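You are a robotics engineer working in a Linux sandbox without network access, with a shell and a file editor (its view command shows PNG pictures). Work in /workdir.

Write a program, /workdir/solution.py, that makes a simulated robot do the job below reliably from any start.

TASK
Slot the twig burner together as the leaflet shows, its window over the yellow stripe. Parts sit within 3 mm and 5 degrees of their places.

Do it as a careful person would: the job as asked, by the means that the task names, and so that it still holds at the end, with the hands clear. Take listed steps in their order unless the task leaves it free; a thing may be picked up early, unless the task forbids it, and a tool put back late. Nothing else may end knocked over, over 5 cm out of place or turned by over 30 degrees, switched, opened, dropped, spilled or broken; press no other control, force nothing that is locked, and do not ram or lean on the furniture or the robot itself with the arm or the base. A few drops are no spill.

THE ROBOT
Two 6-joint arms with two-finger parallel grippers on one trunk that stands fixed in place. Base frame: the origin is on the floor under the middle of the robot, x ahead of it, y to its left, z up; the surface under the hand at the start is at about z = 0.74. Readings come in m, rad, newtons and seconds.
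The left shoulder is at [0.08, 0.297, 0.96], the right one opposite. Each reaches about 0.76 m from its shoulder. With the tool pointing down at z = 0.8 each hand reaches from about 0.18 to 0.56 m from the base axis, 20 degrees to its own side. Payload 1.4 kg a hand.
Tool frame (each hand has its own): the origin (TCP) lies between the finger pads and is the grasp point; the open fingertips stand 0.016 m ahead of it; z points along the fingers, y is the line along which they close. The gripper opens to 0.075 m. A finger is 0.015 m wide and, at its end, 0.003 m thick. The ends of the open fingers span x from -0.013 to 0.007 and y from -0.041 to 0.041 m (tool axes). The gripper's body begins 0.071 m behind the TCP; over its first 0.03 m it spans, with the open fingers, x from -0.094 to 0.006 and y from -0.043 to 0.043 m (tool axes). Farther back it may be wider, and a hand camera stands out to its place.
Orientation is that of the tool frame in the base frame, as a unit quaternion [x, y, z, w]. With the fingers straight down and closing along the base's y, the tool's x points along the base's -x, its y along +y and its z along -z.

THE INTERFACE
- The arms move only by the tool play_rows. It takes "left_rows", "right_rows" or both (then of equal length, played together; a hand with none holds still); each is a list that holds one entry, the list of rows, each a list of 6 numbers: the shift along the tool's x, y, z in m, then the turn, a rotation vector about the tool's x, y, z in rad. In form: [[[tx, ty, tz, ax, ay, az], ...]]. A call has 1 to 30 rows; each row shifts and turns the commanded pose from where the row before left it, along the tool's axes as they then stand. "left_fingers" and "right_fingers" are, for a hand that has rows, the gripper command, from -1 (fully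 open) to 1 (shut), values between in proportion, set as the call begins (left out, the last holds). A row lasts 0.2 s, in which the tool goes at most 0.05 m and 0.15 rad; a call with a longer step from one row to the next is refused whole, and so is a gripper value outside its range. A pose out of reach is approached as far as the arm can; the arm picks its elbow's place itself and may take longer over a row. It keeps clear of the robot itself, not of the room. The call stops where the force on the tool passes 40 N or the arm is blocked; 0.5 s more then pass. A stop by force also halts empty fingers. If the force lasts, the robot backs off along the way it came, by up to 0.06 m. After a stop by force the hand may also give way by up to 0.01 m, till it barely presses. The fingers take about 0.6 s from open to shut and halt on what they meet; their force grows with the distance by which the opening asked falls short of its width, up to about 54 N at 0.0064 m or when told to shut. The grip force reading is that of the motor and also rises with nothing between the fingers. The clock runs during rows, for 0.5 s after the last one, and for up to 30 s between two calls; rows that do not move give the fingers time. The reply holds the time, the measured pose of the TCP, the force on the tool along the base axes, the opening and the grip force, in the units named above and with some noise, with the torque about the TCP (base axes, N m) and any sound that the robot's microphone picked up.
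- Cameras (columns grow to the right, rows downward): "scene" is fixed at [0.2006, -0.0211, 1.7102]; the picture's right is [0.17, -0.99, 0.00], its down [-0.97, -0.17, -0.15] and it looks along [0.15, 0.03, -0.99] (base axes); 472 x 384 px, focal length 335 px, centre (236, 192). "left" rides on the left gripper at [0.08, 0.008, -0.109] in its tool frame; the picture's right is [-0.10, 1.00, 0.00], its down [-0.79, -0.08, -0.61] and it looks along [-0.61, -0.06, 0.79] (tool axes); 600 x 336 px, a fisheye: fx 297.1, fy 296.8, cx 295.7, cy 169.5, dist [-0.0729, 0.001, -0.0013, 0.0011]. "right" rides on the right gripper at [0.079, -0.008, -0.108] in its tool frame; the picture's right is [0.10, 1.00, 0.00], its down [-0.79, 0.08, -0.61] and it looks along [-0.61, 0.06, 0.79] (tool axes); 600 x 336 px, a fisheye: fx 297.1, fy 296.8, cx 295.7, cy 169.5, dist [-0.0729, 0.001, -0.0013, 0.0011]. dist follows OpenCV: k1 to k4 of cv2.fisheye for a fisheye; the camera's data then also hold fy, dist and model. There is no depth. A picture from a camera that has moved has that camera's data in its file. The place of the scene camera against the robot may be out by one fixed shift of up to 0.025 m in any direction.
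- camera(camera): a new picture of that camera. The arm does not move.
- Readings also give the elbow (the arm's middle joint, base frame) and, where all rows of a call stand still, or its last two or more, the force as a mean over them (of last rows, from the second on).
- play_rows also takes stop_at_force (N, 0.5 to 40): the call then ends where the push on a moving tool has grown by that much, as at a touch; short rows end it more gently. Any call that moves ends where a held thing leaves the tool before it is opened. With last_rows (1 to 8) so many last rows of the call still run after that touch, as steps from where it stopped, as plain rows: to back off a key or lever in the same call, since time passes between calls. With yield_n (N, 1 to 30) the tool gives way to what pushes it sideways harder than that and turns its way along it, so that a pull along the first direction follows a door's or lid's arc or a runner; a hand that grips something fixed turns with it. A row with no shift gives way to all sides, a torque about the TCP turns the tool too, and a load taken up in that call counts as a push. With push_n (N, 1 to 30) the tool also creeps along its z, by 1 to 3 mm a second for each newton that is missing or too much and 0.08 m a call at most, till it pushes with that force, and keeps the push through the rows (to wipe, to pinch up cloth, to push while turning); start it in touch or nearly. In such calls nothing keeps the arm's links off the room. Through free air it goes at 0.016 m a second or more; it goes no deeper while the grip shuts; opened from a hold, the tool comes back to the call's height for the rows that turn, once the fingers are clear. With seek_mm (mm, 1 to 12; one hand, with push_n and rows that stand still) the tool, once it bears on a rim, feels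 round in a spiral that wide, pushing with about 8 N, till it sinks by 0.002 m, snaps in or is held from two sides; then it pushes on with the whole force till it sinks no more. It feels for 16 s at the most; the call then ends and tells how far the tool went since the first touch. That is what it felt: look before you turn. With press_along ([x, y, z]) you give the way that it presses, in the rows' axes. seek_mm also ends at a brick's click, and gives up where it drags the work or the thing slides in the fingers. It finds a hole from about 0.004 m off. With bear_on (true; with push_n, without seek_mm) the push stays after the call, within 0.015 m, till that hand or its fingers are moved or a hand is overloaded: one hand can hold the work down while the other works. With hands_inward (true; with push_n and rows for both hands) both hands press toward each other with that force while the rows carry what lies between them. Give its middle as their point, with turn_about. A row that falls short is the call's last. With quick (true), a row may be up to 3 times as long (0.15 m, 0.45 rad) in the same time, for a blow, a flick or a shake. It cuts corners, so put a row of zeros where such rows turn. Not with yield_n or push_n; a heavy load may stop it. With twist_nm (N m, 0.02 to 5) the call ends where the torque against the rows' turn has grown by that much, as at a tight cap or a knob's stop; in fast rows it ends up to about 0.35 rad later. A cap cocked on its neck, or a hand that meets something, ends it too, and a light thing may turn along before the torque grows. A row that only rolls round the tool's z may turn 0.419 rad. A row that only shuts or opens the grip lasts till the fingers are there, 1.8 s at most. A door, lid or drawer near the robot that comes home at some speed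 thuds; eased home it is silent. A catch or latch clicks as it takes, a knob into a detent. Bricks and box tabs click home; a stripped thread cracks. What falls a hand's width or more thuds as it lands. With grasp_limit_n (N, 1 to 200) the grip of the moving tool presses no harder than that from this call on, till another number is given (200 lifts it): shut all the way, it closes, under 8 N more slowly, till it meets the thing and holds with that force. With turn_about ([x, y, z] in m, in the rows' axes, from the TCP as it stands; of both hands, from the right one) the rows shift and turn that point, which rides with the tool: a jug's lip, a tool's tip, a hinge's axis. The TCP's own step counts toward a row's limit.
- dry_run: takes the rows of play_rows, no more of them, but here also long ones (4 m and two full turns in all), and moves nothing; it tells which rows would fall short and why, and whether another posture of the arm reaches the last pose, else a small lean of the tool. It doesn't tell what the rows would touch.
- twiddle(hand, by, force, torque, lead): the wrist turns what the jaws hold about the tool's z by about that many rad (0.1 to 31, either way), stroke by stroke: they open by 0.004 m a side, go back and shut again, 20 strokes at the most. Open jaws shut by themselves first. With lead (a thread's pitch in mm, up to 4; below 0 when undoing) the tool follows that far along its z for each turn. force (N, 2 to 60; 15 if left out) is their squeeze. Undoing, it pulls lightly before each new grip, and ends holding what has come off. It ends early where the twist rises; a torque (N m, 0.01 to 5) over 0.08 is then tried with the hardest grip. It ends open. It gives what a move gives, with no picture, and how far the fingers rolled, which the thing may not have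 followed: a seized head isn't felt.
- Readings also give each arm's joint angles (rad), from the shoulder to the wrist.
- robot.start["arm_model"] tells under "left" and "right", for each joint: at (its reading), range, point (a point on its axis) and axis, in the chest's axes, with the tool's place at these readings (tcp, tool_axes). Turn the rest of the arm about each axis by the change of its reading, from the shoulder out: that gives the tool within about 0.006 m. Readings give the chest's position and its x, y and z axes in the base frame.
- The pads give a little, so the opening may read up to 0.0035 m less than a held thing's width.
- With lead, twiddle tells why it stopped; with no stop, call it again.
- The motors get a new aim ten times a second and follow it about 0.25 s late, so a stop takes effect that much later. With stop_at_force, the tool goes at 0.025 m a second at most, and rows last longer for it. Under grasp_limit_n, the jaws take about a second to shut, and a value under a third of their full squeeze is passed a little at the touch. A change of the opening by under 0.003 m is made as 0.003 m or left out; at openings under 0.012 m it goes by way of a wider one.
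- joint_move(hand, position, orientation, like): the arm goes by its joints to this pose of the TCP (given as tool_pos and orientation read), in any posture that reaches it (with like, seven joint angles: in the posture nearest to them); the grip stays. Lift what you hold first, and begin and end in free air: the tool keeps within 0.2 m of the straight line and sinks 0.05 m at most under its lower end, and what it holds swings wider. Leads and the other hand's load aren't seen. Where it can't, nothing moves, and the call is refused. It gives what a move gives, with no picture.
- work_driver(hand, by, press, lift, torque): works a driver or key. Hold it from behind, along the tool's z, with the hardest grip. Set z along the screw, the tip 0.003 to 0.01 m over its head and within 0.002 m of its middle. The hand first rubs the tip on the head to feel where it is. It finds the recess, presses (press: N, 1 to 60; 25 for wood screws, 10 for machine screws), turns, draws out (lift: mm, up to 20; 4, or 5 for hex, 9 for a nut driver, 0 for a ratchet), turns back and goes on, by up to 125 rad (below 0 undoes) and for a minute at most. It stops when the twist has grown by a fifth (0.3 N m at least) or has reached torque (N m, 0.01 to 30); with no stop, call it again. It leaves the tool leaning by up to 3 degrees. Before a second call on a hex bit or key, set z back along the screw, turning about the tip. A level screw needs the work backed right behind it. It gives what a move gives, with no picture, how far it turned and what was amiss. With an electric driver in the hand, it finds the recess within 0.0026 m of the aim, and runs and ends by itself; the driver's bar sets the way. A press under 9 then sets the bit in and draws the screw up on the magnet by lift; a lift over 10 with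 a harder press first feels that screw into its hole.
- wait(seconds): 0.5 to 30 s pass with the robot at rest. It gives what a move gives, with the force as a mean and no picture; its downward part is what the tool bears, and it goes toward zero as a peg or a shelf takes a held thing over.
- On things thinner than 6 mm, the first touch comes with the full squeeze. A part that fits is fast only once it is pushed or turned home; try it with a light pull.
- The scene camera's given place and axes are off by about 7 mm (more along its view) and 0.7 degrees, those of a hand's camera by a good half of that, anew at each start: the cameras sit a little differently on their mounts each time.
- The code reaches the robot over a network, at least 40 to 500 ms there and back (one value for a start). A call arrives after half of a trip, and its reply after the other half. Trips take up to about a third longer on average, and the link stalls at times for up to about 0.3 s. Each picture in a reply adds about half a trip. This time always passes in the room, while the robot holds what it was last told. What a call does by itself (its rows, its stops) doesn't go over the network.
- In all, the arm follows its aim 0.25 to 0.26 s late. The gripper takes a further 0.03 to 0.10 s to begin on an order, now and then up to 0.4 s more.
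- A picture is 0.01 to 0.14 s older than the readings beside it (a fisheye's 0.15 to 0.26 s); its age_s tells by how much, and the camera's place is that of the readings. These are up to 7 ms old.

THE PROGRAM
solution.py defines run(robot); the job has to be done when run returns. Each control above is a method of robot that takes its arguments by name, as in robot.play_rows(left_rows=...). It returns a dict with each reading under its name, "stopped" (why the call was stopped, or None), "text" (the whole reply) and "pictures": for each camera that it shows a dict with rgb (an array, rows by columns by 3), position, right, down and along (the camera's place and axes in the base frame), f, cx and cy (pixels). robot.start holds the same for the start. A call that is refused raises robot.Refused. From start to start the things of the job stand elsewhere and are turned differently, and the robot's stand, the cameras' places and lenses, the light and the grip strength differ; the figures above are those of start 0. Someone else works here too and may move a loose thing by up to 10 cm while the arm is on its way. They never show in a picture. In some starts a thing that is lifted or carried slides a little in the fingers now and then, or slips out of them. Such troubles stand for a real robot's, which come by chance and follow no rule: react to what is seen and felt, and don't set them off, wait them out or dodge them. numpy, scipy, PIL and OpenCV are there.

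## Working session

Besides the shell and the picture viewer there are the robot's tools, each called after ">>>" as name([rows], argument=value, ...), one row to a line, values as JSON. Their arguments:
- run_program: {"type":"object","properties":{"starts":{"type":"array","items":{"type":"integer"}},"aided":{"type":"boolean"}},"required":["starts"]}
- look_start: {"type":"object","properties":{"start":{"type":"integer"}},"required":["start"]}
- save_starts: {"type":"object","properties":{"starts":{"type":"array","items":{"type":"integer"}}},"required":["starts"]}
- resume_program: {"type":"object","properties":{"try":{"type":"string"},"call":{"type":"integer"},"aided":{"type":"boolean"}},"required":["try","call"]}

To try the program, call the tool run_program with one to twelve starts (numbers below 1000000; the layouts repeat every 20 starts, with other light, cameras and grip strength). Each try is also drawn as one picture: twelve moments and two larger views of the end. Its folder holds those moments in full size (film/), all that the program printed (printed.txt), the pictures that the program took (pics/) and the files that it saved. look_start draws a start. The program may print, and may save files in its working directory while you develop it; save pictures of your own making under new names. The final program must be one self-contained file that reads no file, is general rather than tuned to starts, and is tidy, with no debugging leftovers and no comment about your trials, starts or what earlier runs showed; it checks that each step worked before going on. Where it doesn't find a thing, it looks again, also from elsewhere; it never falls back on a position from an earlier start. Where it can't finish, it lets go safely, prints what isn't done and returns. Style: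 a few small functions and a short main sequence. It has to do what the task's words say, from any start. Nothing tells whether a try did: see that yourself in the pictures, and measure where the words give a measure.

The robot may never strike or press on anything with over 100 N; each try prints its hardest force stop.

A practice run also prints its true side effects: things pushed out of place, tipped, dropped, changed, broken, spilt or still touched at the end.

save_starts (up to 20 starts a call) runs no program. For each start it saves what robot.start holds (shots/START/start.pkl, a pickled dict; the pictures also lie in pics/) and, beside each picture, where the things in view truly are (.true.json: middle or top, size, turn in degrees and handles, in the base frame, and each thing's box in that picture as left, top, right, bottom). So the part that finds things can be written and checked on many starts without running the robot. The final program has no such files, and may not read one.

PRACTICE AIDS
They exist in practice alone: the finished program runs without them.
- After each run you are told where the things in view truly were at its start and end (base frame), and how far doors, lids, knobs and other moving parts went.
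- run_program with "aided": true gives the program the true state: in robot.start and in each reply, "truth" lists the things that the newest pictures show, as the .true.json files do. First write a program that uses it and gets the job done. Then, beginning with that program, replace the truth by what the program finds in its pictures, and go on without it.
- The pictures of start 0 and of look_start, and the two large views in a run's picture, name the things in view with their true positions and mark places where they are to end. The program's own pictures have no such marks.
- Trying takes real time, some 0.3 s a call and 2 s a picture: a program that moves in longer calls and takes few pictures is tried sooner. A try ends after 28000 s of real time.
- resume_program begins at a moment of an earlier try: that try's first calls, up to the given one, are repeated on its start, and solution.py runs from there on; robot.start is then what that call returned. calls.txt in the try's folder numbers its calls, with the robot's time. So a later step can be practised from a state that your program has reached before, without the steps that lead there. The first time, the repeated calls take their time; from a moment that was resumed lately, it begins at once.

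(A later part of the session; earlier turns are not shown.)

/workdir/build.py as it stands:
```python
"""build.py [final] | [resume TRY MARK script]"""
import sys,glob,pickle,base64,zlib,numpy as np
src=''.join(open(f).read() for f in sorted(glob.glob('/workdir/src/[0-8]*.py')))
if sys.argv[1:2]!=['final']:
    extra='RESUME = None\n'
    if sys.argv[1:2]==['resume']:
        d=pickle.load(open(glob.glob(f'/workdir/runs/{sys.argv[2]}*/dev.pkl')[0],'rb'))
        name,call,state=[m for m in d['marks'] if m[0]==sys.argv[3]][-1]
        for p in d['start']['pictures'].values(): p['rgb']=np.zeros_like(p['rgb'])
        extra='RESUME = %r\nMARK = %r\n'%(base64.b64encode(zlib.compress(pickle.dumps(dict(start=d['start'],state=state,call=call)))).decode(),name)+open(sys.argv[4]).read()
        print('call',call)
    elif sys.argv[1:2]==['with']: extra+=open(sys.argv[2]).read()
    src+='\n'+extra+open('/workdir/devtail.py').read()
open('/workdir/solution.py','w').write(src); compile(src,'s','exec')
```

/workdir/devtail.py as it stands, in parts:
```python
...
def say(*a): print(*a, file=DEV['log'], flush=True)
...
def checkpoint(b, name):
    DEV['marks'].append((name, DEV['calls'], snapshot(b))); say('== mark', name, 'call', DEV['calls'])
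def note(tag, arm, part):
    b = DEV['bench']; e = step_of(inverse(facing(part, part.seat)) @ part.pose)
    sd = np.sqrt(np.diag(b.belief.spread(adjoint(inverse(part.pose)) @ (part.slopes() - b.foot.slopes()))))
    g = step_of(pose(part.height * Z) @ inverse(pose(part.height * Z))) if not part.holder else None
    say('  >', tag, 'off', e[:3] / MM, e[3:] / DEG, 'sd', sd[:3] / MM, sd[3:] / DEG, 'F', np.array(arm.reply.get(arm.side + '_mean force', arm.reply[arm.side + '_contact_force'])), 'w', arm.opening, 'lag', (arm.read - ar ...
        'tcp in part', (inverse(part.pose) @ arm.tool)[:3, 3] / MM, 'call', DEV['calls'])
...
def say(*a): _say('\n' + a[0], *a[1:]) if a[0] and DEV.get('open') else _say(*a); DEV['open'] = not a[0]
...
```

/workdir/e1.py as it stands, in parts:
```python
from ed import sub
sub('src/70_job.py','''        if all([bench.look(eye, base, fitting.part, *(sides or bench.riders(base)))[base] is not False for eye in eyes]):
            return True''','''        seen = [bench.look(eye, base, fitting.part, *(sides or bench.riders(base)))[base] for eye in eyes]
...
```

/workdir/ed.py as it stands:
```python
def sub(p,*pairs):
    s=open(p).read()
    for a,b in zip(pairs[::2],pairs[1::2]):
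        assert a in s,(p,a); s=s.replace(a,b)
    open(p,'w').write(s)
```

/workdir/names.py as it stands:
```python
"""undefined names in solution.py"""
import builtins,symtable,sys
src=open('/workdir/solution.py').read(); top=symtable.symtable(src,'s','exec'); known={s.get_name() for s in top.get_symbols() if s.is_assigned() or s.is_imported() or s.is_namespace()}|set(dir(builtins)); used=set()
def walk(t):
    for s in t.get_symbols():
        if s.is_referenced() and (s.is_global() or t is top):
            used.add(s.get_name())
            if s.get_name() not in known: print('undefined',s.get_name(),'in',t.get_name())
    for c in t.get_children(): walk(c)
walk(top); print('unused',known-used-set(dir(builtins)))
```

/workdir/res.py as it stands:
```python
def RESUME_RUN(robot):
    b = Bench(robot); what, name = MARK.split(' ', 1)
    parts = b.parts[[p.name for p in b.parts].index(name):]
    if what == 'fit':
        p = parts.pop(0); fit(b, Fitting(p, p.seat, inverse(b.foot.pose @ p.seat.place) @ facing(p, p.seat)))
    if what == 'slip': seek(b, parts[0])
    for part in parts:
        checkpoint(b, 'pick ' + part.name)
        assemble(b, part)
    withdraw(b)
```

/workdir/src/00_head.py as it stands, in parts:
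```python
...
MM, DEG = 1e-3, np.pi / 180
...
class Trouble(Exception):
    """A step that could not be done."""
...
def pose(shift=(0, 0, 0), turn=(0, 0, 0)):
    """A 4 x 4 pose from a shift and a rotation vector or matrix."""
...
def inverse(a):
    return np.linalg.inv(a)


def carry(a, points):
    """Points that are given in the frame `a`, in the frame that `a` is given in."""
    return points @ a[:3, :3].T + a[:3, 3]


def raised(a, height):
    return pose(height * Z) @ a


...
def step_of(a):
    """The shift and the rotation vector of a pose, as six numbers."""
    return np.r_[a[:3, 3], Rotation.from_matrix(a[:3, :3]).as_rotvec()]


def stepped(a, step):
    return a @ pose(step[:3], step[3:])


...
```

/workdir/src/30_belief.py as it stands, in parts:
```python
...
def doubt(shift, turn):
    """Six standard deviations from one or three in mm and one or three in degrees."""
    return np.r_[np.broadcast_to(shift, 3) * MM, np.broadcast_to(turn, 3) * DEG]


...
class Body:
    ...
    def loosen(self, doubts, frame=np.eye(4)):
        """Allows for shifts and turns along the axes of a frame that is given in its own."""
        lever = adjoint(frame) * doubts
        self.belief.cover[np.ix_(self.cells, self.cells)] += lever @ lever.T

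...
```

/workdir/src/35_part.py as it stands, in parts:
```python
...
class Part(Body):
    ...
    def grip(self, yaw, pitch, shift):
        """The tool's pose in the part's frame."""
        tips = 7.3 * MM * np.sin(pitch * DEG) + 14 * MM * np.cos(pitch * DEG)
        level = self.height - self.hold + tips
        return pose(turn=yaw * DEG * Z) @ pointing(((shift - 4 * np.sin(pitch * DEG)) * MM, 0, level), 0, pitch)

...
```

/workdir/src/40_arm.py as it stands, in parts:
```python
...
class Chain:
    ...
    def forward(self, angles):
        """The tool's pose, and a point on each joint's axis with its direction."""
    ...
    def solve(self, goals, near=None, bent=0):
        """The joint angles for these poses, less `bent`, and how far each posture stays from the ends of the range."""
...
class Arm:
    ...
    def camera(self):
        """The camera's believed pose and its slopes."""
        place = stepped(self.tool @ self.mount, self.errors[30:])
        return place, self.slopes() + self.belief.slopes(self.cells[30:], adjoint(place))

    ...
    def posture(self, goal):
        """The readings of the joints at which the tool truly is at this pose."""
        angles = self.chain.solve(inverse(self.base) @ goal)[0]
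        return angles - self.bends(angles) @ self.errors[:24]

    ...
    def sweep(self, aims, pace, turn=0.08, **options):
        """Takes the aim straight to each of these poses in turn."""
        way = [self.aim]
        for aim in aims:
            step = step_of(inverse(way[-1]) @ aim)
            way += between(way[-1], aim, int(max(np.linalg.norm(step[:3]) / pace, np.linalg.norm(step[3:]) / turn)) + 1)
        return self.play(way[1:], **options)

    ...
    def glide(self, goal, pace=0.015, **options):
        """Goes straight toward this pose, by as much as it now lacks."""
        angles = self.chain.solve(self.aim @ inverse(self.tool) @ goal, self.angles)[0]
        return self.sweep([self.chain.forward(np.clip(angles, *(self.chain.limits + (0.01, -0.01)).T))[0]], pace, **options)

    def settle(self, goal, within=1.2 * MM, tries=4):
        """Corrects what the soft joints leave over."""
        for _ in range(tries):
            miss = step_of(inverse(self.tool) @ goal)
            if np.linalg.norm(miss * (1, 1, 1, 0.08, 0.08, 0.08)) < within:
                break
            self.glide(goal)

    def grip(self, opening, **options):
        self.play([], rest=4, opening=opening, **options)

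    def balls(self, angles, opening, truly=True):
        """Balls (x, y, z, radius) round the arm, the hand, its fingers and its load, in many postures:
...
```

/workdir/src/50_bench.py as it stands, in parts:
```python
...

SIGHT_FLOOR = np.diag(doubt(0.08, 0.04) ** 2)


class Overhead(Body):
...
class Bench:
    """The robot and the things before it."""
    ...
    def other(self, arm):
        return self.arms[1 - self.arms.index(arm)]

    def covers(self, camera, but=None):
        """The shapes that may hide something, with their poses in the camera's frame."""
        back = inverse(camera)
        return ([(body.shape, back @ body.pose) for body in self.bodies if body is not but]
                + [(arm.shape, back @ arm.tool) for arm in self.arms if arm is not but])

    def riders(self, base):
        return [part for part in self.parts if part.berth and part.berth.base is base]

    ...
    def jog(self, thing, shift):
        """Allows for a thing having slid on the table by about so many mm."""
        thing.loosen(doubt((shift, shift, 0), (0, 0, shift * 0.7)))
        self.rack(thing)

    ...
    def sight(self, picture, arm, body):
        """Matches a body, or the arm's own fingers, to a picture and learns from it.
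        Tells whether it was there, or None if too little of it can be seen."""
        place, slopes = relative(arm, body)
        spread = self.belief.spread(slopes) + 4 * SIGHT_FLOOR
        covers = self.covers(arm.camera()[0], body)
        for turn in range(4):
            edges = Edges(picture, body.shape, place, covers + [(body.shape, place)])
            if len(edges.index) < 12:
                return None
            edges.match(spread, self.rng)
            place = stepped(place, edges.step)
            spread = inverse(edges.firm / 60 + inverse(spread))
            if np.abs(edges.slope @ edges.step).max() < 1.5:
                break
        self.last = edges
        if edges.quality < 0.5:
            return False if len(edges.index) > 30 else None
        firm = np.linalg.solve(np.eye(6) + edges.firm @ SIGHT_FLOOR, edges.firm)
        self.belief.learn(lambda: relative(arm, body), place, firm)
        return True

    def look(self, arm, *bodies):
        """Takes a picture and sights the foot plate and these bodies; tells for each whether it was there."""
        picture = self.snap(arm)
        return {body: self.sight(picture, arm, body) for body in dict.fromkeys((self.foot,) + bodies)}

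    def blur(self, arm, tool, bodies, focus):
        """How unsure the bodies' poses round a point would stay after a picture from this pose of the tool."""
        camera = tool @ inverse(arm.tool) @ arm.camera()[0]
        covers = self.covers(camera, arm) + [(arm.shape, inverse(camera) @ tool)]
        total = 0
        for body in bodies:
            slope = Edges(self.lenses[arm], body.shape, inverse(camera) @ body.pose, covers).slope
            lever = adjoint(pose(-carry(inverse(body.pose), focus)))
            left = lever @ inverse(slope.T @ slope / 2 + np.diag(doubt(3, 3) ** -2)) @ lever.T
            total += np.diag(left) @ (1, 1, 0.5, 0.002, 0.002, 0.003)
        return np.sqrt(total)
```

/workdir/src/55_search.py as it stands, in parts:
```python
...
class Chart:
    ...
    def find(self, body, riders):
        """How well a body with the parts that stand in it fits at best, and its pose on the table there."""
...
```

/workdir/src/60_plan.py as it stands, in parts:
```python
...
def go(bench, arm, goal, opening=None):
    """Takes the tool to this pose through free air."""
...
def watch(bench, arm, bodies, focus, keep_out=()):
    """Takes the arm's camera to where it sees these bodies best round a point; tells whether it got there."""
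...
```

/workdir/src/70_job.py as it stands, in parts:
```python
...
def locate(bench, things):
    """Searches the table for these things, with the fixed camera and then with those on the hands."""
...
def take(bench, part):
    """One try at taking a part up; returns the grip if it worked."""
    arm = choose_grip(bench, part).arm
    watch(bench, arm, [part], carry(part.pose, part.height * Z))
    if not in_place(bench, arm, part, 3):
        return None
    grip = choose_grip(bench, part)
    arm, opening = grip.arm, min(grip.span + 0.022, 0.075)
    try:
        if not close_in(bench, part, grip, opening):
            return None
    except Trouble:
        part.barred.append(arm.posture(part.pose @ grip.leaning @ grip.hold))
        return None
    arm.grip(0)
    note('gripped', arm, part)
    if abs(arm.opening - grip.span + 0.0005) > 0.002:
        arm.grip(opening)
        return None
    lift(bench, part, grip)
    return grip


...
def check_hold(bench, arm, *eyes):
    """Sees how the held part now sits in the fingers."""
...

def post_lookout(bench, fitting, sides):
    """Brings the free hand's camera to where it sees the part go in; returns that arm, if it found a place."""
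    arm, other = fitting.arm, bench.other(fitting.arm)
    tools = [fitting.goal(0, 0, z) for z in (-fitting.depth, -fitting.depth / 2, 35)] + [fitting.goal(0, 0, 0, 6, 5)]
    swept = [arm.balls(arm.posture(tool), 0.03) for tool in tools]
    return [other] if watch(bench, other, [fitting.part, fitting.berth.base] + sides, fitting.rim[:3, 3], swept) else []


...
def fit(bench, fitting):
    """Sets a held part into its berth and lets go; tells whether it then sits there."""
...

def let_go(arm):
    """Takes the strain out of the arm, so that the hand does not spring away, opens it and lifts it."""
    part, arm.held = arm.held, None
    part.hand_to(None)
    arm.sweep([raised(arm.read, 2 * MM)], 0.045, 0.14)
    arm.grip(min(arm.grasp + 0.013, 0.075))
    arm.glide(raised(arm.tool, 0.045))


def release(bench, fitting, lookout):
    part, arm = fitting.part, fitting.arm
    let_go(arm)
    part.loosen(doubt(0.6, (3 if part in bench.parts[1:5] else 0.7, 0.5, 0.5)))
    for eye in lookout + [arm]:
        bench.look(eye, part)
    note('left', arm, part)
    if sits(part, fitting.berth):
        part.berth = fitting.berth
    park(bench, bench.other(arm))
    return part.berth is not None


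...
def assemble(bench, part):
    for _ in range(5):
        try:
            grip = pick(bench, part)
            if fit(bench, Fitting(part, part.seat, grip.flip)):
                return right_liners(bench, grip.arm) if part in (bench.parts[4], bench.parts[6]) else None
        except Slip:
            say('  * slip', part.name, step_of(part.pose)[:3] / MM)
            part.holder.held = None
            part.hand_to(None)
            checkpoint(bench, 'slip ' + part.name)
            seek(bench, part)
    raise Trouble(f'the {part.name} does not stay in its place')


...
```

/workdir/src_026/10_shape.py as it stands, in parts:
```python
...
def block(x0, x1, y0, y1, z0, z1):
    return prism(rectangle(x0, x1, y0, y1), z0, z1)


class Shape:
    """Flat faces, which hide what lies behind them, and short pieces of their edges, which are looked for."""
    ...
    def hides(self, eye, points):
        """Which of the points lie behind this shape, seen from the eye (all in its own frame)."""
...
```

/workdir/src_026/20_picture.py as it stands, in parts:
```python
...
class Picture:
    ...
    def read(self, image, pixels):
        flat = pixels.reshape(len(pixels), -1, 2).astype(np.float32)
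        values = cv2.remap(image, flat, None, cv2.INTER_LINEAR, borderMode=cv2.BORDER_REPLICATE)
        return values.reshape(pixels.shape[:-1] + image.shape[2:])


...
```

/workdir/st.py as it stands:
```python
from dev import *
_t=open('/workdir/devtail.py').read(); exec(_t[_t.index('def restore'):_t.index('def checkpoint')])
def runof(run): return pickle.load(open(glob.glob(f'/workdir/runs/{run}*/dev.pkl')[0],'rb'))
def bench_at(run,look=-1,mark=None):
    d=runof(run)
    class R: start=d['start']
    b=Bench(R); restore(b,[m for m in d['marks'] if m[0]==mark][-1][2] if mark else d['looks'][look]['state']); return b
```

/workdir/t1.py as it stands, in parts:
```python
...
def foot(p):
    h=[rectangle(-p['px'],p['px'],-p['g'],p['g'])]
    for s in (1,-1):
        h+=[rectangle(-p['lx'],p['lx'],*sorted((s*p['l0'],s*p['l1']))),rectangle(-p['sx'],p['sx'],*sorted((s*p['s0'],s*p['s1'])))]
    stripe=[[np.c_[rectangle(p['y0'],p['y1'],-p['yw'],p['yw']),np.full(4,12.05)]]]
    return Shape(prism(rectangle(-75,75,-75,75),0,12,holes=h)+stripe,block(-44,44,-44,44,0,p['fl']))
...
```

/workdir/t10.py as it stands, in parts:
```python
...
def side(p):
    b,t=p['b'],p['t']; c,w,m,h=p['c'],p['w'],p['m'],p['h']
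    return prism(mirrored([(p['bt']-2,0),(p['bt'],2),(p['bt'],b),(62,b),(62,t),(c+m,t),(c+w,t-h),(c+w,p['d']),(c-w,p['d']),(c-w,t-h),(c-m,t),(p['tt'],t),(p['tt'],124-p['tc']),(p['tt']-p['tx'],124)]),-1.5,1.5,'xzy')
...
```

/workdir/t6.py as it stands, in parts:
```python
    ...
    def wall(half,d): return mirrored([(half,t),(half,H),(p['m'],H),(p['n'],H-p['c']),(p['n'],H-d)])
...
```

```bash
cd /workdir && (./fa 028 "plain" 3; ./fa 028 "window" 3) | grep -v '^65' | sed -E 's/ s[-0-9]+,[-0-9]+,[0-9] / /' | cut -c1-260; ./sm 028 | cut -c1-330
```

```text
60 p L48.1/-53.1 l5,0,-9 l4,0,-21 l4,0,-35 l4,0,-45 s5,0,-50 l5,0,-62 s0,0,-61 l-2,0,-63 l-2,0,-73 l-1,1,-86 l0,1,-99 l-1,1,-109 l-1,1,-109 s0,0,-101 l0,0,-105 l0,0,-109 s0,0,-101 l0,0,-107 l0,0,-109 s0,0,-102 M
60 p L-47.4/47.8 l0,-1,-12 l0,1,-22 l0,1,-27 l0,1,-37 l0,1,-46 s0,0,-48 l0,0,-50 l0,0,-56 l0,0,-59 s0,0,-61 l0,0,-72 l0,0,-76 l0,0,-85 l0,0,-98 l0,1,-109 l0,0,-110 L
63 p L-47.9/48.4 l1,0,-7 l2,1,-23 l2,1,-34 l1,0,-47 s0,0,-49 l0,1,-63 s0,0,-60 l1,0,-72 l2,0,-72 l1,0,-80 l0,0,-88 l0,-1,-97 l0,0,-110 L
70 p L-47.5/48.1 l1,0,-13 l0,0,-21 l0,0,-35 l0,0,-42 l0,0,-47 s0,0,-51 l0,0,-60 s0,0,-60 l1,0,-72 l0,1,-76 l1,0,-86 l1,1,-95 l1,1,-99 l1,0,-110 L
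72 p L47.1/-47.9 l0,0,-10 l0,1,-20 l0,0,-31 l-1,0,-44 s0,0,-50 l-1,1,-55 l-6,1,-58 s-1,0,-53 l-2,0,-57 l-3,0,-57 s2,0,-51 l2,0,-59 s2,-1,-61 l-6,0,-58 l-2,1,-59 s-1,1,-60 l-1,0,-58 l-2,1,-59 s-3,1,-61 l0,1,-60 l2,0,-59 M
72 p L40.8/-55.1 l7,1,-10 l7,1,-18 l7,1,-20 l6,1,-36 l6,1,-45 s7,0,-51 l6,1,-55 l6,1,-56 s6,0,-51 l4,1,-56 l3,1,-56 s10,0,-53 l9,0,-59 s7,0,-60 l7,0,-67 l1,0,-74 l0,0,-86 l1,0,-102 l0,0,-109 l-1,0,-110 L
76 p L47.7/-54.9 l6,1,-11 l7,1,-20 l7,1,-35 l7,2,-45 s6,0,-51 l7,1,-56 l7,1,-61 s0,0,-61 l0,0,-62 l0,0,-72 l0,0,-87 l0,1,-100 l-2,0,-111 L
77 p L48.0/-48.0 l0,2,-7 l0,1,-15 l0,1,-16 s1,0,-8 l1,0,-17 l-1,0,-24 l-2,0,-31 l-3,0,-44 s0,1,-50 l0,1,-62 s0,1,-64 l-1,0,-59 l0,0,-66 l0,1,-71 l0,0,-76 l0,0,-92 l0,1,-98 l-1,0,-110 L
78 p L48.2/-49.8 l2,0,-9 l-1,0,-16 l0,0,-22 l0,0,-36 l1,1,-44 s2,0,-50 l2,1,-62 s0,0,-59 l-1,0,-61 l-1,0,-63 l-1,0,-75 l-1,0,-87 l0,0,-100 l0,1,-110 L
79 p L45.4/-48.6 l0,2,-8 l1,0,-26 l0,0,-34 l0,0,-42 l1,1,-47 s1,0,-50 l0,0,-61 s2,0,-61 l-1,0,-58 l-3,0,-58 s6,0,-62 l5,0,-57 l2,0,-58 s4,0,-64 l1,-1,-57 l-1,0,-57 M
79 p L-48.4/53.9 l5,0,-8 l6,0,-22 l6,0,-32 l6,0,-40 l6,0,-49 s6,0,-50 l6,0,-60 s-1,0,-61 l-1,0,-65 l-1,1,-70 l-1,0,-77 l0,0,-87 l0,0,-100 l0,0,-111 L
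60 w L47.7/-48.4 l0,-1,-8 l-2,0,-20 l0,0,-34 l0,0,-48 s0,1,-50 l1,0,-59 s1,0,-62 l0,0,-63 l-1,-1,-73 l-1,0,-87 l-1,0,-98 l-1,0,-109 l-1,0,-110 L
63 w L47.7/-48.8 l1,-2,-5 l1,-2,-10 l0,-1,-18 l1,-1,-18 l-3,-2,-23 l-4,-3,-32 l-3,-2,-59 s7,1,-50 l8,2,-55 l6,2,-58 s-2,1,-50 l-4,0,-58 l-4,0,-58 s-2,0,-59 l-3,0,-57 l-3,-1,-56 s-3,-2,-61 l11,0,-58 l9,1,-58 s-2,0,-63 l-3,-1,-57 l-6,-1,-57 M
63 w L47.7/-49.6 l2,0,-9 l2,0,-20 l0,0,-34 l1,0,-46 s2,0,-51 l1,0,-54 l2,-1,-57 s0,0,-50 l-1,-1,-57 l-2,-1,-57 s6,0,-49 l2,0,-54 l1,0,-57 M
63 w L48.0/-48.6 l0,-1,-6 l-2,-2,-15 l-2,-2,-16 s2,0,-8 l1,0,-17 l1,0,-19 l0,0,-34 l0,0,-46 s0,0,-50 l0,0,-56 l0,-1,-59 s-1,-1,-62 l-1,0,-66 l-1,-1,-72 l0,0,-85 l0,0,-99 l-1,-1,-109 l-1,-1,-110 L
70 w L47.8/-48.4 l-1,-1,-7 l-1,0,-18 l0,-1,-27 l0,-1,-33 l0,0,-48 s0,0,-50 l0,0,-61 s0,0,-61 l-1,0,-65 l-1,0,-74 l-1,0,-86 l-1,0,-100 l-1,-1,-109 l-1,-1,-110 L
72 w L47.1/-48.9 l1,-1,-8 l1,-1,-16 l2,-2,-19 l0,-3,-30 l0,-2,-38 l0,-1,-46 s0,0,-52 l-1,0,-58 l-1,1,-61 s0,0,-61 l0,1,-68 l0,0,-76 l-2,0,-85 l-2,0,-98 l-1,0,-109 l-1,0,-109 s1,1,-104 l0,0,-107 l0,0,-108 s0,0,-102 l0,0,-106 l0,-1,-109 s1,0,-102 M
72 w L47.3/-48.7 l1,-1,-8 l1,0,-22 l1,0,-35 l0,0,-46 s0,-1,-50 l0,0,-61 s0,0,-61 l1,0,-67 l0,0,-75 l0,0,-86 l0,-1,-100 l1,0,-109 l0,0,-109 s1,1,-102 l0,0,-105 l-1,0,-110 L
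76 w L48.1/-48.6 l1,-1,-7 l-1,-2,-21 l-3,-1,-27 l0,-1,-39 l1,-1,-46 s2,0,-49 l2,-1,-56 l-1,-1,-62 s0,0,-62 l0,-1,-59 l0,0,-65 l-1,0,-74 l0,0,-86 l0,0,-101 l-1,-1,-110 L
77 w L47.8/-48.5 l0,0,-7 l1,0,-26 l0,0,-34 l0,-1,-46 s0,0,-50 l0,-1,-59 s0,-1,-62 l0,0,-65 l1,0,-74 l-1,-1,-87 l-1,-1,-99 l0,0,-110 L
78 w L47.7/-48.3 l0,0,-8 l0,0,-20 l0,0,-32 l0,0,-48 s0,0,-49 l0,-1,-64 s0,-1,-60 l0,0,-66 l0,0,-73 l0,0,-86 l0,0,-100 l1,0,-109 l0,-1,-109 s0,0,-102 l0,0,-108 l0,0,-110 L
79 w L48.1/-48.9 l0,-2,-3 l2,0,-22 l1,0,-32 l0,0,-47 s0,0,-50 l0,0,-61 s0,0,-61 l-1,0,-67 l0,0,-73 l0,0,-86 l0,0,-98 l0,0,-110 L
028_start60  |FG@13 r15L11 S:s0.46 r15L11 S:s0.43 r15L11 S:s0.49 r15L11 |LL@108 r25 |RL@149 r15 |RSP@188 l15 |LSP@233 l15 tops[ 35.7 -36.1] |PP@281 l20x |WP@379 l15 tops[ 36. -36.] |FT@439 r20 |LPB@476  S:s0.57  S:s0.55  S:s0.55  S:s0.56  S:s0.57  S:s0.56  ## <run_path>.Trouble: the lower pot bar could not be taken up
028_start63  |FG@13 r15 |LL@53 r25xx |RL@121 r25 |RSP@174 l35 |LSP@219 l20 tops[ 34.9 -37.8] |PP@264 r55 |WP@324 l30xx tops[ 36.5 -35.9] |FT@467 r15 |LPB@512 r20 |UPB@556 r30/20
028_start65  |FG@13 l15 |LL@56 l35 |RL@108 r15 |RSP@155 l15 |LSP@204 l15 tops[ 36. -36.1] |PP@253 l30xxxxxxxxxx ## <run_path>.Trouble: the plain plate does not go in
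028_start70  |FG@12 r30L11 |LL@55 r45 |RL@96 r40 |RSP@139 l20 |LSP@182 l15 tops[ 36.7 -36.4] |PP@227 l50 |WP@279 l30 tops[ 36.6 -36.5] |FT@335 r40 |LPB@379 l15 |UPB@419 l30/20
028_start72  |FG@13 r15 |LL@61  S:s0.44 r30 |RL@109 r15 |RSP@153 l15 |LSP@200 l15 tops[ 36.2 -36.1] |PP@252 l35x |WP@369 l15x tops[ 36.8 -35.8] |FT@475 l15 |LPB@511 l10 |UPB@545 l35/20
028_start73  |FG@12 l15 |LL@49 r55 |RL@93 r35 |RSP@141 l15 !160 the held thing left the to  * slip right side plate [524.5 350.7 782.7]  !161 play_rows heard: thud  ## <run_path>.Trouble: the right side plate has fallen
028_start74  |FG@13  S:s0.55  S:s0.55  S:s0.55  S:s0.55  S:s0.55  S:s0.55  ## <run_path>.Trouble: the fire grate could not be taken up
028_start75  |FG@13 l-15xxxxxxxxxx ## <run_path>.Trouble: the fire grate does not go in
028_start76  |FG@13 r15 |LL@57 r30 |RL@97 r15 |RSP@137 l25 |LSP@180 l20 tops[ 35.7 -36.2] |PP@223 l50 |WP@283 l25 tops[ 35.8 -36.5] |FT@343 r25 |LPB@382 l20 |UPB@422 l20/-30
028_start77  |FG@13 r15 |LL@55 r25 |RL@104 r15 |RSP@150 l15 |LSP@194 l15 tops[ 35.6 -36.4] |PP@239 l35 |WP@296 l15 tops[ 35.5 -36.7] |FT@351 r20 |LPB@390 l15 |UPB@442 l20/20
028_start78  |FG@13  S:s0.56 r15/-15 |LL@55 r35x |RL@114 r20 |RSP@161 l15 |LSP@199 l15 tops[ 35.8 -35.8] |PP@243 l35 |WP@296 l15 tops[ 36. -35.9] |FT@359 l15 |LPB@402 l15 |UPB@442 l40/20
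028_start79  |FG@13 l0/15 |LL@51 r20x |RL@117 r15 |RSP@163 l15 |LSP@204 l15 tops[ 35.6 -36.1] |PP@252 l40x |WP@344 l20 tops[ 36.5 -36. ] |FT@396  S:s0.51 r15 |LPB@446 l15 |UPB@485 l15/-30
```

```bash
cd /workdir && cat > t26.py <<'E'
from st import *
for run in ('028_start63','028_start65','028_start70','028_start76','028_start77'):
    d=runof(run); b=bench_at(run,0)
    for k,a in enumerate(b.arms):
        rows=[];last=None
        for L in d['looks']:
            s=L['state']['arms'][k]
            if last is not None and np.allclose(last,s['aim']): continue
            last=s['aim']
            q=a.chain.solve(s['aim'],s['angles'])[0]
            w={'fire grate':2,None:0}.get(s['held'],-1)
            rows.append(np.r_[q-s['angles'],s['lash'],np.diag(s['bend'][:,6:12]),s['held'] is not None])
        R=np.array(rows); R=R[R[:,18]==0]
        out=''
        for j in range(6):
            m=np.abs(R[:,6+j])>0.99; y=R[m,j]*1e3; A=np.c_[np.ones(m.sum()),-R[m,6+j],R[m,12+j]*(j in(1,2,3))]
            c=np.linalg.lstsq(A,y,rcond=None)[0]; r=y-A@c
            out+=' | %5.1f d%5.1f g%5.1f r%4.1f'%(*c,1.48*np.median(np.abs(r)))
        print(run[-2:],a.side[0],len(R),out)
E
python3 t26.py; sed -n 1,40p exp_motion.py | cut -c1-200
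```

```text
63 l 34  |  -0.1 d  2.9 g  0.0 r 1.0 |  -0.2 d  5.1 g -0.6 r 5.5 |  87.5 d  1.4 g-14.4 r 5.2 |  -2.4 d  2.4 g  3.3 r 3.8 |   0.4 d  1.5 g  0.0 r 2.8 |   1.5 d  3.1 g  0.0 r 2.6
63 r 46  |  -2.8 d  1.9 g  0.0 r 3.7 |   7.2 d  2.8 g -1.0 r 4.1 |  11.6 d -2.3 g -1.3 r 9.7 |   1.9 d  3.2 g -5.3 r 8.3 |  -1.1 d  1.8 g  0.0 r 4.8 |  -1.3 d  1.0 g  0.0 r 4.6
65 l 31  |  -3.0 d  1.3 g  0.0 r 4.3 |  13.0 d  6.0 g -1.6 r 4.2 |  -4.6 d  2.8 g  0.9 r 8.0 |  -1.6 d  3.3 g  3.5 r10.3 |  -2.2 d  2.7 g  0.0 r 3.6 |  -2.7 d  2.0 g  0.0 r 5.3
65 r 18  |  -1.3 d  3.7 g  0.0 r 4.6 |   5.1 d  5.1 g -0.7 r 3.9 | -38.4 d  2.3 g  6.4 r11.1 |  61.1 d  0.8 g-123.0 r 5.6 |  -1.8 d  3.8 g  0.0 r 4.2 |  -6.5 d -3.7 g  0.0 r10.2
70 l 43  |  -1.0 d  2.3 g  0.0 r 4.1 |  -3.5 d  2.2 g  1.3 r 6.1 |  19.2 d -0.8 g -6.0 r13.5 |  15.5 d  1.4 g-17.2 r 9.4 |   0.0 d  3.4 g  0.0 r 3.3 |  -0.5 d  3.2 g  0.0 r 4.0
70 r 35  |  -3.8 d  0.2 g  0.0 r 5.5 |  26.8 d  4.7 g -1.9 r 8.5 | -23.8 d -5.0 g  3.8 r15.3 |  14.7 d-14.0 g -6.8 r12.1 |   2.9 d  4.3 g  0.0 r 4.1 |  -3.3 d  1.6 g  0.0 r 6.8
76 l 45  |  -1.1 d  1.9 g  0.0 r 4.3 |  -1.2 d  3.2 g  0.2 r 5.0 | -12.9 d -4.3 g  1.7 r12.6 |   4.3 d -0.2 g -6.1 r 7.5 |  -1.0 d  2.1 g  0.0 r 2.9 |  -3.3 d  3.4 g  0.0 r 3.9
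76 r 36  |  -4.3 d -0.7 g  0.0 r 3.2 |  11.3 d  1.2 g -1.1 r 9.3 |  15.2 d  1.3 g -3.0 r13.2 |  -5.5 d  2.3 g  6.4 r 5.7 |  -5.0 d  2.8 g  0.0 r 3.3 |  -4.5 d  3.0 g  0.0 r 4.8
77 l 43  |  -2.7 d  1.2 g  0.0 r 1.8 |   0.9 d  2.5 g -0.4 r 4.0 | -10.5 d -0.9 g  1.6 r 6.1 |   6.1 d -0.4 g -5.6 r 4.4 |   0.8 d  2.2 g  0.0 r 3.3 |  -1.5 d  1.9 g  0.0 r 3.8
77 r 36  |  -5.6 d  3.4 g  0.0 r 2.6 |   3.1 d  2.8 g -0.8 r 5.0 | -36.0 d  0.3 g  7.6 r 9.4 |   3.2 d -0.4 g-14.3 r 6.7 |  -2.0 d  3.9 g  0.0 r 3.6 |  -3.8 d  3.6 g  0.0 r 3.8
def run(robot):
    A={s:Arm(robot,s) for s in ('left','right')}
    K={s:Kin(robot.start,s) for s in A}
    T=truth_of(robot.start)
    f=np.array(T['burner foot plate'][0]['centre'])
    log=[]
    A['right'].go([0.3,-0.35,0.96],ori(0))
    L=A['left'];k=K['left']
    p0,R0=f+[0.02,0,0.115],ori(0,15)
    L.go(p0+[0,0,0.05],R0,fingers=0.9); L.go(p0,R0)
    q0=k.ik(p0,R0)[0]; pm,Rm=k.fk(q0)[:2]
    def play(seq,tag,pic=False,hold=1):
        rows=[]
        for p,R in seq:
            rows.append(list(map(float,L.cR.T@(p-L.cp)))+list(map(float,Rot.from_matrix(L.cR.T@R).as_rotvec()))); L.cp,L.cR=p,R
        r=robot.play_rows(left_rows=[rows+[[0.]*6]*hold]); r.pop('truth',None)
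        e=dict(tag=tag,r=r,cmd=(L.cp,L.cR))
        if pic: e['pic']=robot.camera(camera='left')['pictures']['left']
        log.append(e)
    def J(d): 
        p,R=k.fk(q0+d)[:2]; return p-pm+p0,R@Rm.T@R0
    def C(*d): return p0+np.array(d)*1e-3,R0
    E=np.eye(6)
    for j in range(6):
        for s in (1,-1,1,-1):
            play([J(E[j]*s*0.03),J(E[j]*s*0.03),J(E[j]*s*0.015),J(E[j]*0)],('back',j,s),True,2)
    for n in range(12): play([C(0,0.3*max(0,n-3),10),C(0,0.3*max(0,n-3),10),C(0,0.3*max(0,n-3),5),C(0,0.3*max(0,n-3),0)],('vert',n))
    for n in range(12):
        c=np.array([0,0.3*max(0,n-3),0]); qq=k.ik(*C(*c))[0]-q0; d=np.array([1,-1,1,1,1,1])*0.025
        play([J(qq+d),J(qq+d),J(qq+d),J(qq+d/2),J(qq)],('all',n))
    for n in range(12):
        c=np.array([0,0.3*max(0,n-3),0]); qq=k.ik(*C(*c))[0]-q0; d=np.array([1,-1,1,1,1,1])*0.02
        play([J(qq+d*(-0.8)**i) for i in range(9)]+[J(qq)],('dither',n))
    for n in range(12):
        c=np.array([0,0.3*max(0,n-3),0]); qq=k.ik(*C(*c))[0]-q0; d=np.array([1,-1,1,1,1,1])*0.025
        play([J(qq+d),J(qq+d),J(qq+d),J(qq)],('fast',n))
    for n in range(30): play([C(0,0.4*n,0)],('creep',n),hold=0)
    play([C(0,0,0)],('reset',0))
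    for a in (4,5,6,7,8,9,10,12,14,-4,-5,-6,-7,-8,-9,-10,-12,-14):
        q=k.ik(np.array(log[-1]['r']['left_tool_pos']),Rot.from_quat(log[-1]['r']['left_orientation']).as_matrix())[0]-q0
```

```bash
cd /workdir && grep -A42 'mark pick fire' runs/028_start60/log.txt | grep . | sed 's/  */ /g' | cut -c1-230; ./fa 028 "liner" 3 | grep -B0 -A1 M$ | cut -c1-150; ./fa 028 "side" 3 | cut -c1-120
```

```text
== mark pick fire grate call 13
 grip right (0, 15, 0, 11, 1.0, 0.0)
look 5 r | foot plate ok n107 q0.83 d3.2/0.4 | fire grate ok n265 q0.71 d0.7/0.1 
 grip right (0, 15, 0, 11, 1.2, 0.0)
look 6 r | foot plate ok n145 q0.82 d2.2/0.3 | fire grate ok n254 q0.77 d0.3/0.2 
look 7 r | foot plate ok n124 q0.81 d1.0/0.1 | fire grate ok n233 q0.77 d0.2/0.0 
look 8 r | foot plate ok n89 q0.79 d0.4/0.0 | fire grate ok n225 q0.79 d0.3/0.1 
 > gripped off [-142.1 -123.9 -4.1] [-0.1 -0.1 85.6] sd [0.5 0.5 0.3] [0.1 0.1 0.2] F [-0. -0.2 0.6] w 0.0536 lag [1.6 1.2 0.8] tcp in part [-0.7 -1.6 26.8] call 30
look 9 s 
 search scene fire grate 0.46 [230. -45. 85.]
 grip right (0, 15, 0, 11, 1.0, 0.0)
look 10 r | foot plate ok n103 q0.82 d0.7/0.1 | fire grate ok n264 q0.73 d0.6/1.2 
 grip right (0, 15, 0, 11, 1.2, 0.0)
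look 11 r | foot plate ok n151 q0.83 d0.7/0.1 | fire grate ok n253 q0.76 d0.3/0.1 
look 12 r | foot plate ok n123 q0.81 d0.4/0.1 | fire grate ok n233 q0.79 d0.1/0.0 
look 13 r | foot plate ok n82 q0.81 d0.7/0.1 | fire grate ok n225 q0.78 d0.1/0.0 
 > gripped off [-141.7 -123.9 -4.2] [-0.1 -0.1 85.4] sd [0.5 0.4 0.3] [0.1 0.1 0.2] F [-0.2 -0.3 1.5] w 0.0538 lag [0.1 1.8 1.8] tcp in part [-0.7 -0.9 25.8] call 48
look 14 s 
 search scene fire grate 0.43 [230. -45. 85.]
 grip right (0, 15, 0, 11, 1.0, 0.0)
look 15 r | foot plate ok n103 q0.84 d0.5/0.1 | fire grate ok n261 q0.72 d0.6/1.0 
 grip right (0, 15, 0, 11, 1.2, 0.0)
look 16 r | foot plate ok n150 q0.83 d0.4/0.0 | fire grate ok n254 q0.75 d0.3/0.1 
look 17 r | foot plate ok n129 q0.81 d0.2/0.0 | fire grate ok n233 q0.78 d0.1/0.0 
look 18 r | foot plate ok n82 q0.80 d0.5/0.1 | fire grate ok n229 q0.78 d0.2/0.0 
 > gripped off [-141.8 -123.8 -4.1] [-0.1 -0.1 85.3] sd [0.5 0.4 0.3] [0.1 0.1 0.2] F [ 0. -0.1 2. ] w 0.0536 lag [-0.3 1.9 1.4] tcp in part [-1.7 -0.9 25.7] call 62
look 19 s 
 search scene fire grate 0.49 [230. -45. 85.]
 grip right (0, 15, 0, 11, 1.0, 0.0)
look 20 r | foot plate ok n107 q0.83 d0.4/0.1 | fire grate ok n266 q0.73 d1.3/0.4 
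 grip right (0, 15, 0, 11, 1.2, 0.0)
look 21 r | foot plate ok n146 q0.82 d0.4/0.1 | fire grate ok n254 q0.77 d0.2/0.1 
63 l -6,0,0 -6,0,-0 -5,1,-1 -6,1,-1 M
63 l -5,-1,2 -6,2,-0 -9,5,-1 M
63 l -4,-1,-2 -3,0,-3 -3,-1,-6 0,0,-5 0,0,-10 L
--
78 l -4,-1,1 -5,3,-1 -6,5,-0 M
78 l -4,-1,-4 -3,0,-5 -4,-1,-9 -2,1,-8 -1,1,-9 -1,2,-10 L
--
79 l -5,-1,-2 -5,0,-5 -5,-1,-5 -1,1,-4 -2,0,-1 M
79 l -5,-3,-1 -5,-2,-1 -4,-1,-1 -4,1,-4 -4,0,-4 -4,1,-4 2,2,-4 0,0,-7 L
60 r -4,-2,1 -4,-2,1 -4,-1,1 -3,1,1 -2,3,0 -2,5,-3 -4,2,-3 -3,2,-3 2,3,-3 0,2,-7 L
60 l -5,-4,1 -6,-4,1 -6,-3,0 -6,1,0 -7,3,0 -7,4,-0 -6,0,-2 -4,-1,-2 2,0,-2 -1,0,-7 L
63 r -5,-1,1 -7,2,2 -6,2,-1 -6,2,-2 -4,3,-1 -2,3,-1 0,1,-7 L
63 l -4,-5,1 -6,-2,0 -6,0,-0 -6,0,-3 -3,-1,-2 2,-1,-3 -1,0,-7 L
65 r -6,-1,1 -6,0,0 -6,1,0 -6,2,-0 -5,4,-3 -6,2,-3 -4,3,-2 1,2,-3 -1,2,-7 L
65 l -6,-6,1 -6,-5,1 -7,-4,1 -6,-1,0 -7,2,0 -7,5,-2 -6,-2,-3 -5,-3,-2 2,-3,-3 0,-2,-7 L
70 r -4,-3,0 -4,-3,0 -4,-2,0 -4,2,-3 -5,0,-3 -4,0,-3 0,0,-3 0,0,-7 L
70 l -3,-4,1 -4,-4,1 -4,-2,1 -6,3,-1 -4,0,-3 -3,0,-3 2,-1,-4 0,-1,-7 L
72 r -5,-3,0 -4,-2,0 -4,0,0 -4,1,0 -3,5,-3 -5,1,-3 -3,2,-2 3,2,-5 2,1,-7 L
72 l -6,-4,0 -6,-3,0 -6,-2,0 -7,0,0 -7,4,-0 -7,5,-2 -7,0,-4 -4,-1,-3 2,0,-3 -1,-1,-7 L
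76 r -5,0,2 -6,1,-2 -6,2,-2 1,2,-1 -1,1,-6 L
76 l -5,-5,1 -5,-4,1 -7,1,1 -7,2,-1 -7,0,-3 -4,-2,-2 0,-1,-2 -1,1,-7 L
77 r -5,-1,0 -4,-1,-0 -4,1,-0 -4,3,-3 -4,2,-3 1,1,-3 0,1,-7 L
77 l -4,-5,0 -5,-4,0 -5,-3,0 -6,-1,0 -7,3,-2 -5,0,-4 -3,-1,-3 2,-2,-3 0,-1,-7 L
78 r -6,-2,0 -6,-1,0 -6,1,0 -6,2,-0 -5,4,-3 -6,1,-3 -1,2,-3 0,2,-7 L
78 l -5,-4,1 -5,-4,1 -5,-2,1 -5,-1,0 -6,4,-1 -6,-1,-3 -3,-1,-3 2,-1,-3 0,-1,-7 L
79 r -4,-3,1 -4,-1,0 -4,0,0 -2,2,-1 -3,1,-3 1,1,-3 0,0,-7 L
79 l -5,-6,1 -5,-5,1 -6,0,0 -6,1,-1 -6,-1,-2 -4,-2,-2 -2,-3,-2 4,-2,-2 0,-2,-6 L
```

```bash
cd /workdir && cp -r src src_028 && cat ed.py && cat > src/65_fitting.py <<'E'


# ---------------------------------------------------------------- slotting in

def facing(part, berth):
    """The pose of a berth, turned whichever way round lies nearer to the part."""
    place = berth.base.pose @ berth.place
    return place if place[:3, 0] @ part.pose[:3, 0] > 0 else place @ pose(turn=np.pi * Z)


def sits(part, berth):
    """Whether the part's lower end is believed to be down in this berth."""
    corners = np.array(list(product((-1, 1), (-1, 1), (0,)))) * part.shape.half
    miss = (carry(inverse(facing(part, berth)) @ part.pose, corners) - corners) / MM
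    return np.abs(miss).max() < 3.5 and miss[:, 2].mean() < 2


class Fitting:
    """Moves a held part about a berth. Offsets are in mm and degrees, and count from where its leading corner
    is level with the rim; x and y point to the two walls that this corner is to find."""

    def __init__(self, bench, part, berth, flip):
        self.bench, self.part, self.arm, self.berth = bench, part, part.holder, berth
        self.place, self.depth, self.eyes = berth.place @ flip, berth.entry / MM, []
        self.sides = bench.parts[3:5] if berth is part.seat and part in bench.parts[5:7] else []
        self.cornered = berth is part.seat and part.corner.any()
        aside = self.place[:3, 3] * (1, 1, 0)
        outward = self.place[:3, 1] @ (aside if aside.any() else carry(inverse(berth.base.pose), self.arm.chain.points[0]))
        self.signs = np.array([np.sign(inverse(part.place)[0, 0]), np.sign(outward) or 1, 1])
        self.corner = pose(part.corner * self.signs)

    @property
    def rim(self):
        return raised(self.berth.base.pose @ self.place, self.berth.entry) @ self.corner

    @property
    def offset(self):
        return (inverse(self.rim) @ self.part.pose @ self.corner)[:3, 3] * self.signs / MM

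    def goal(self, x, y, z, roll=0, pitch=0):
        """The tool's pose for these offsets. Where the slits guide the part, they are left some play to do so."""
        step = np.r_[self.signs * (x, y, z) * MM, -roll * self.signs[1] * DEG, pitch * self.signs[0] * DEG, 0]
        if self.sides and self.eyes and self.offset[2] < -10:
            play = doubt((0, 1, 0), (0.7, 0, 0.7))
            step += np.clip(step_of(inverse(self.rim) @ self.part.pose @ self.corner) - step, -play, play)
        return stepped(self.rim, step) @ inverse(self.part.place @ self.corner)

    def post_lookout(self):
        """Brings the free hand's camera to where it sees the part go in, if there is such a place."""
        other, self.eyes = self.bench.other(self.arm), []
        tools = [self.goal(0, 0, z) for z in (-self.depth, -self.depth / 2, 35)] + [self.goal(0, 0, 0, 6, 5)]
        swept = [self.arm.balls(self.arm.posture(tool), 0.03) for tool in tools]
        found = watch(self.bench, other, [self.part, self.berth.base] + self.sides, self.rim[:3, 3], swept)
        self.eyes = [other] * found + [self.arm]

    def line_up(self):
        """Sights the held part and its berth; tells whether the berth is still about where it was."""
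        bench, base = self.bench, self.berth.base
        for shift in (0.7, 4):
            bench.jog(base, shift)
            for side in self.sides:
                side.loosen(doubt(0.3, (0.3 if bench.parts[5].done else 3, 0, 0.3)))
            seen = [bench.look(eye, base, self.part, *(self.sides or bench.riders(base)))[base] for eye in self.eyes]
            if True in seen or False not in seen:
                return True
        return False

    def hover(self, *offsets):
        """Comes down to these offsets in free air, and notes how far the aim then lies from the tool."""
        goal = self.goal(*offsets)
        self.arm.glide(raised(goal, 7 * MM))
        self.arm.settle(raised(goal, 5 * MM), 1.5 * MM, 2)
        self.arm.glide(goal, pace=3 * MM)
        self.lag = self.arm.aim @ inverse(self.arm.tool)

    def relax(self):
        """Stops pressing."""
        self.arm.sweep([self.lag @ self.arm.tool], 8 * MM)

    def back_out(self):
        self.relax()
        for level in np.linspace(self.offset[2], 18, int(abs(self.offset[2] - 18) / 30) + 2)[1:]:
            self.arm.glide(self.goal(*self.offset[:2] * (1, not self.sides), level + 4), pace=8 * MM)

    def aim(self, x, y, z, roll=0, pitch=0, bear_x=0, bear_y=0):
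        """The aim for these offsets. To bear sideways, the wrist is told to swing the corner so much farther."""
        rim, wrist = self.rim, self.arm.chain.forward(self.arm.angles)[1][4]
        swing = np.cross(rim[:3, :3] @ (self.signs * (bear_x, bear_y, 0) * MM), Z) / (wrist[2] - rim[2, 3])
        rise = max(np.cross(swing, rim[:3, 3] - wrist)[2], 0)
        return pose(wrist - rise * Z, swing) @ pose(-wrist) @ self.lag @ self.goal(x, y, z, roll, pitch)

    def push(self, *stops, pace=2.5 * MM):
        """Aims at these offsets in turn; the soft joints yield to what the part meets."""
        self.arm.sweep([self.aim(*stop) for stop in stops], pace, 0.02)
        say('    ', np.array(stops[-1]), self.offset)
        return self.offset

    def find_wall(self, tilt):
        """Draws the leading corner across the rim until it drops in and meets the wall."""
        landed = self.push((-3, -3, -3.5, *tilt))[2]
        for bear in range(6, 31, 6) if landed < 3 else ():
            _, across, height = self.push((-3, -3, -3.5 - bear / 15, *tilt, 0, bear), pace=1.2 * MM)
            dropped = height < min(landed - 0.9, 0.3) or height < -2.5
            if across > (-1 if dropped else 5):
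                return dropped
        return landed < 3

    def corner_first(self, roll=5, pitch=4):
        """Sets one corner into the pocket, draws it to the two walls and then rights the part."""
        self.arm.glide(self.goal(-3, 2, 11, roll, pitch), pace=8 * MM)
        self.hover(-3, -3, 3, roll, pitch)
        if not self.find_wall((roll, pitch)) or self.push((-3, 0, -6, roll, pitch, 0, 8), (-3, 0, -9, roll, pitch, 0, 3))[2] > -1:
            return
        for bear in (12, 19, 26):
            if self.push((0, 0, -8, roll, pitch, bear, 4))[0] > -1.7:
                break
        firm = 8 if self.part.corner[1] > 0.02 else 3
        self.push((0, 0, -9, 0, pitch, bear, firm), (0, 0, -12, 0, -0.5, bear - 3, firm), (0, 0, -self.depth - 9))

    def lower(self, x, z, y=0, pitch=0):
        """Steers down to this height, and tells whether it got there."""
        for level in np.linspace(self.offset[2], z, int(abs(self.offset[2] - z) / 14) + 2)[1:]:
            for _ in range(2):
                self.arm.glide(self.goal(x, y, level, 0, pitch), pace=4 * MM)
                say('     lower', np.array([x, y, level, pitch]), self.offset)
                if self.offset[2] < level + 3.5:
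                    break
            else:
                self.relax()
                return False
        return True

    def steer(self, *offsets):
        self.arm.settle(self.goal(*offsets), 1 * MM)
        say('     steer', np.array(offsets), self.offset)

    def ease(self, x, z, pitch=0):
        """Lowers the part; where it jams, backs off a little and goes on."""
        for _ in range(3):
            if self.lower(x, z, 0, pitch):
                return True
            self.steer(x, 0, self.offset[2] + 8, 0, pitch)
        return False

    def straight(self):
        """Sets the part down level, and where it stays on the rim tries again a little to either side."""
        self.hover(0, 0, 4)
        for y in (0, 0.8, -0.8, 1.6, -1.6):
            self.steer(0, y, 2.5)
            if self.lower(0, -5.5, y):
                return self.lower(0, -self.depth - 3)

    def face(self, side):
        """Makes the slit for this side plate the leading corner; returns the offset at which that plate meets it."""
        spots = carry(inverse(self.berth.base.pose @ self.place) @ side.pose, np.array([(-48, 0, 62), (48, 0, 62)]) * MM)
        along = spots[np.abs(spots[:, 1]).argmin(), 0]
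        self.signs[0] = np.sign(along)
        self.corner = pose(48 * MM * self.signs[0] * X)
        return abs(along) / MM - 48

    def catch(self, side, pitch):
        """Brings a slit over its side plate, which any touch may tip, and lowers it onto that plate."""
        for turn in range(8):
            self.line_up()
            x = self.face(side)
            say('     side', np.array([x]), self.offset)
            if abs(x - self.offset[0]) > 1 + turn / 6 or self.offset[2] > -48:
                self.steer(x, 0, -52, 0, pitch)
            elif self.lower(x, -63, pitch=pitch):
                return True
            else:
                self.steer(x, 0, -51, 0, pitch)
        return False

    def interlock(self, pitch=5):
        """Slides an end plate down the slits of the side plates, tilted so that it catches one after the other."""
        second, first = sorted(self.sides, key=self.face)
        x = self.face(first)
        self.hover(x, 0, 5, 0, pitch)
        self.steer(x, 0, 4, 0, pitch)
        if self.ease(x, -51, pitch) and self.catch(first, pitch) and self.catch(second, -pitch) and self.ease(0, -110):
            self.lower(0, -114)

    def insert(self):
        """Tells whether the part has gone all the way down."""
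        self.interlock() if self.sides else self.corner_first() if self.cornered else self.straight()
        return self.offset[2] < 3 - self.depth
E
cat > e2.py <<'E'
from ed import sub
sub('35_part',"tips = 7.3 * MM * np.sin(pitch * DEG) + 14 * MM * np.cos(pitch * DEG)","tips = (max(7.3 * np.sin(pitch * DEG), -14 * np.sin(pitch * DEG)) + 14 * np.cos(pitch * DEG)) * MM")
sub('50_bench',"SIGHT_FLOOR = np.diag(doubt(0.08, 0.04) ** 2)\n","SIGHT_FLOOR = np.diag(doubt(0.08, 0.04) ** 2)\nDECK = Shape(block(-360, 175, -450, 450, 798, 866), piece=1000)  # the most that the robot's deck may hide\n")
sub('50_bench',"""        if edges.quality < 0.5:
            return False if len(edges.index) > 30 else None
""","""        camera = arm.camera()[0]
        hidden = DECK.hides(camera[:3, 3], carry(camera @ place, body.shape.point[edges.index])) & (edges.size[:, 0] < 0.03)
        matched = edges.share.sum(1)[~hidden]
        edges.quality = matched.sum() / max(len(matched), 1)
        if len(matched) < 12 or matched.mean() < 0.5:
            return False if len(matched) > 30 else None
""")
sub('50_bench',"covers = self.covers(camera, arm) + [(arm.shape, inverse(camera) @ tool)]","covers = self.covers(camera, arm) + [(arm.shape, inverse(camera) @ tool), (DECK, inverse(camera))]")
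sub('70_job',"if abs(arm.opening - grip.span + 0.0005) > 0.002:","if abs(arm.opening - grip.span) > 0.002 + 0.03 * grip.span:")
s=open('src/70_job.py').read(); a=s.index('def post_lookout'); b=s.index('def let_go')
s=s[:a]+'''def fit(bench, part, berth, flip):
    """Sets a held part into a berth and lets go; tells whether it then sits there."""
    fitting, arm = Fitting(bench, part, berth, flip), part.holder
    for _ in range(10):
        if not fitting.eyes:
            go(bench, arm, fitting.goal(0, 20 * (fitting.cornered and part.slot is not None), 20))
            check_hold(bench, arm)
            fitting.post_lookout()
            checkpoint(bench, 'fit ' + part.name)
        if not fitting.line_up():
            locate(bench, [berth.base])
            fitting.eyes = []
            continue
        if fitting.insert():
            bench.jog(berth.base, 0.5)
            check_hold(bench, arm, *fitting.eyes[:-1])
            note('tried', arm, part)
            if sits(part, berth):
                return release(bench, fitting)
        fitting.back_out()
        check_hold(bench, arm)
        note('missed', arm, part)
    raise Trouble(f'the {part.name} does not go in')


'''+s[b:]
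open('src/70_job.py','w').write(s)
sub('70_job',"def release(bench, fitting, lookout):","def release(bench, fitting):")
sub('70_job',"for eye in lookout + [arm]:\n        bench.look(eye, part)","for eye in fitting.eyes:\n        bench.look(eye, part)")
sub('70_job',"fit(bench, Fitting(part, part.seat, grip.flip))","fit(bench, part, part.seat, grip.flip)")
E
PYTHONPATH=. python3 e2.py; sed -i 's/fit(b, Fitting(p, p.seat, inverse(b.foot.pose @ p.seat.place) @ facing(p, p.seat)))/fit(b, p, p.seat, inverse(b.foot.pose @ p.seat.place) @ facing(p, p.seat))/' res.py
cat > res3.py <<'E'
def RESUME_RUN(robot):
    b = Bench(robot); what, name = MARK.split(' ', 1)
    p = b.parts[[p.name for p in b.parts].index(name)]
    if what == 'fit': fit(b, p, p.seat, inverse(b.foot.pose @ p.seat.place) @ facing(p, p.seat))
    else: assemble(b, p)
    if name == 'plain plate': assemble(b, b.parts[6])
E
python3 build.py resume 028_start65 'fit plain plate' res3.py; python3 names.py
```

```text
def sub(p,*pairs):
    s=open(p).read()
    for a,b in zip(pairs[::2],pairs[1::2]):
        assert a in s,(p,a); s=s.replace(a,b)
    open(p,'w').write(s)
call 271
unused set()Traceback (most recent call last):
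  File "/workdir/e2.py", line 2, in <module>
    sub('35_part',"tips = 7.3 * MM * np.sin(pitch * DEG) + 14 * MM * np.cos(pitch * DEG)","tips = (max(7.3 * np.sin(pitch * DEG), -14 * np.sin(pitch * DEG)) + 14 * np.cos(pitch * DEG)) * MM")
    ~~~^^^^^^^^^^^^^^^^^^^^^^^^^^^^^^^^^^^^^^^^^^^^^^^^^^^^^^^^^^^^^^^^^^^^^^^^^^^^^^^^^^^^^^^^^^^^^^^^^^^^^^^^^^^^^^^^^^^^^^^^^^^^^^^^^^^^^^^^^^^^^^^^^^^^^^^^^^^^^^^^^^^^^^^^^^^^^^^^^^^^^^^^
  File "/workdir/ed.py", line 2, in sub
    s=open(p).read()
      ~~~~^^^
FileNotFoundError: [Errno 2] No such file or directory: '35_part'
```

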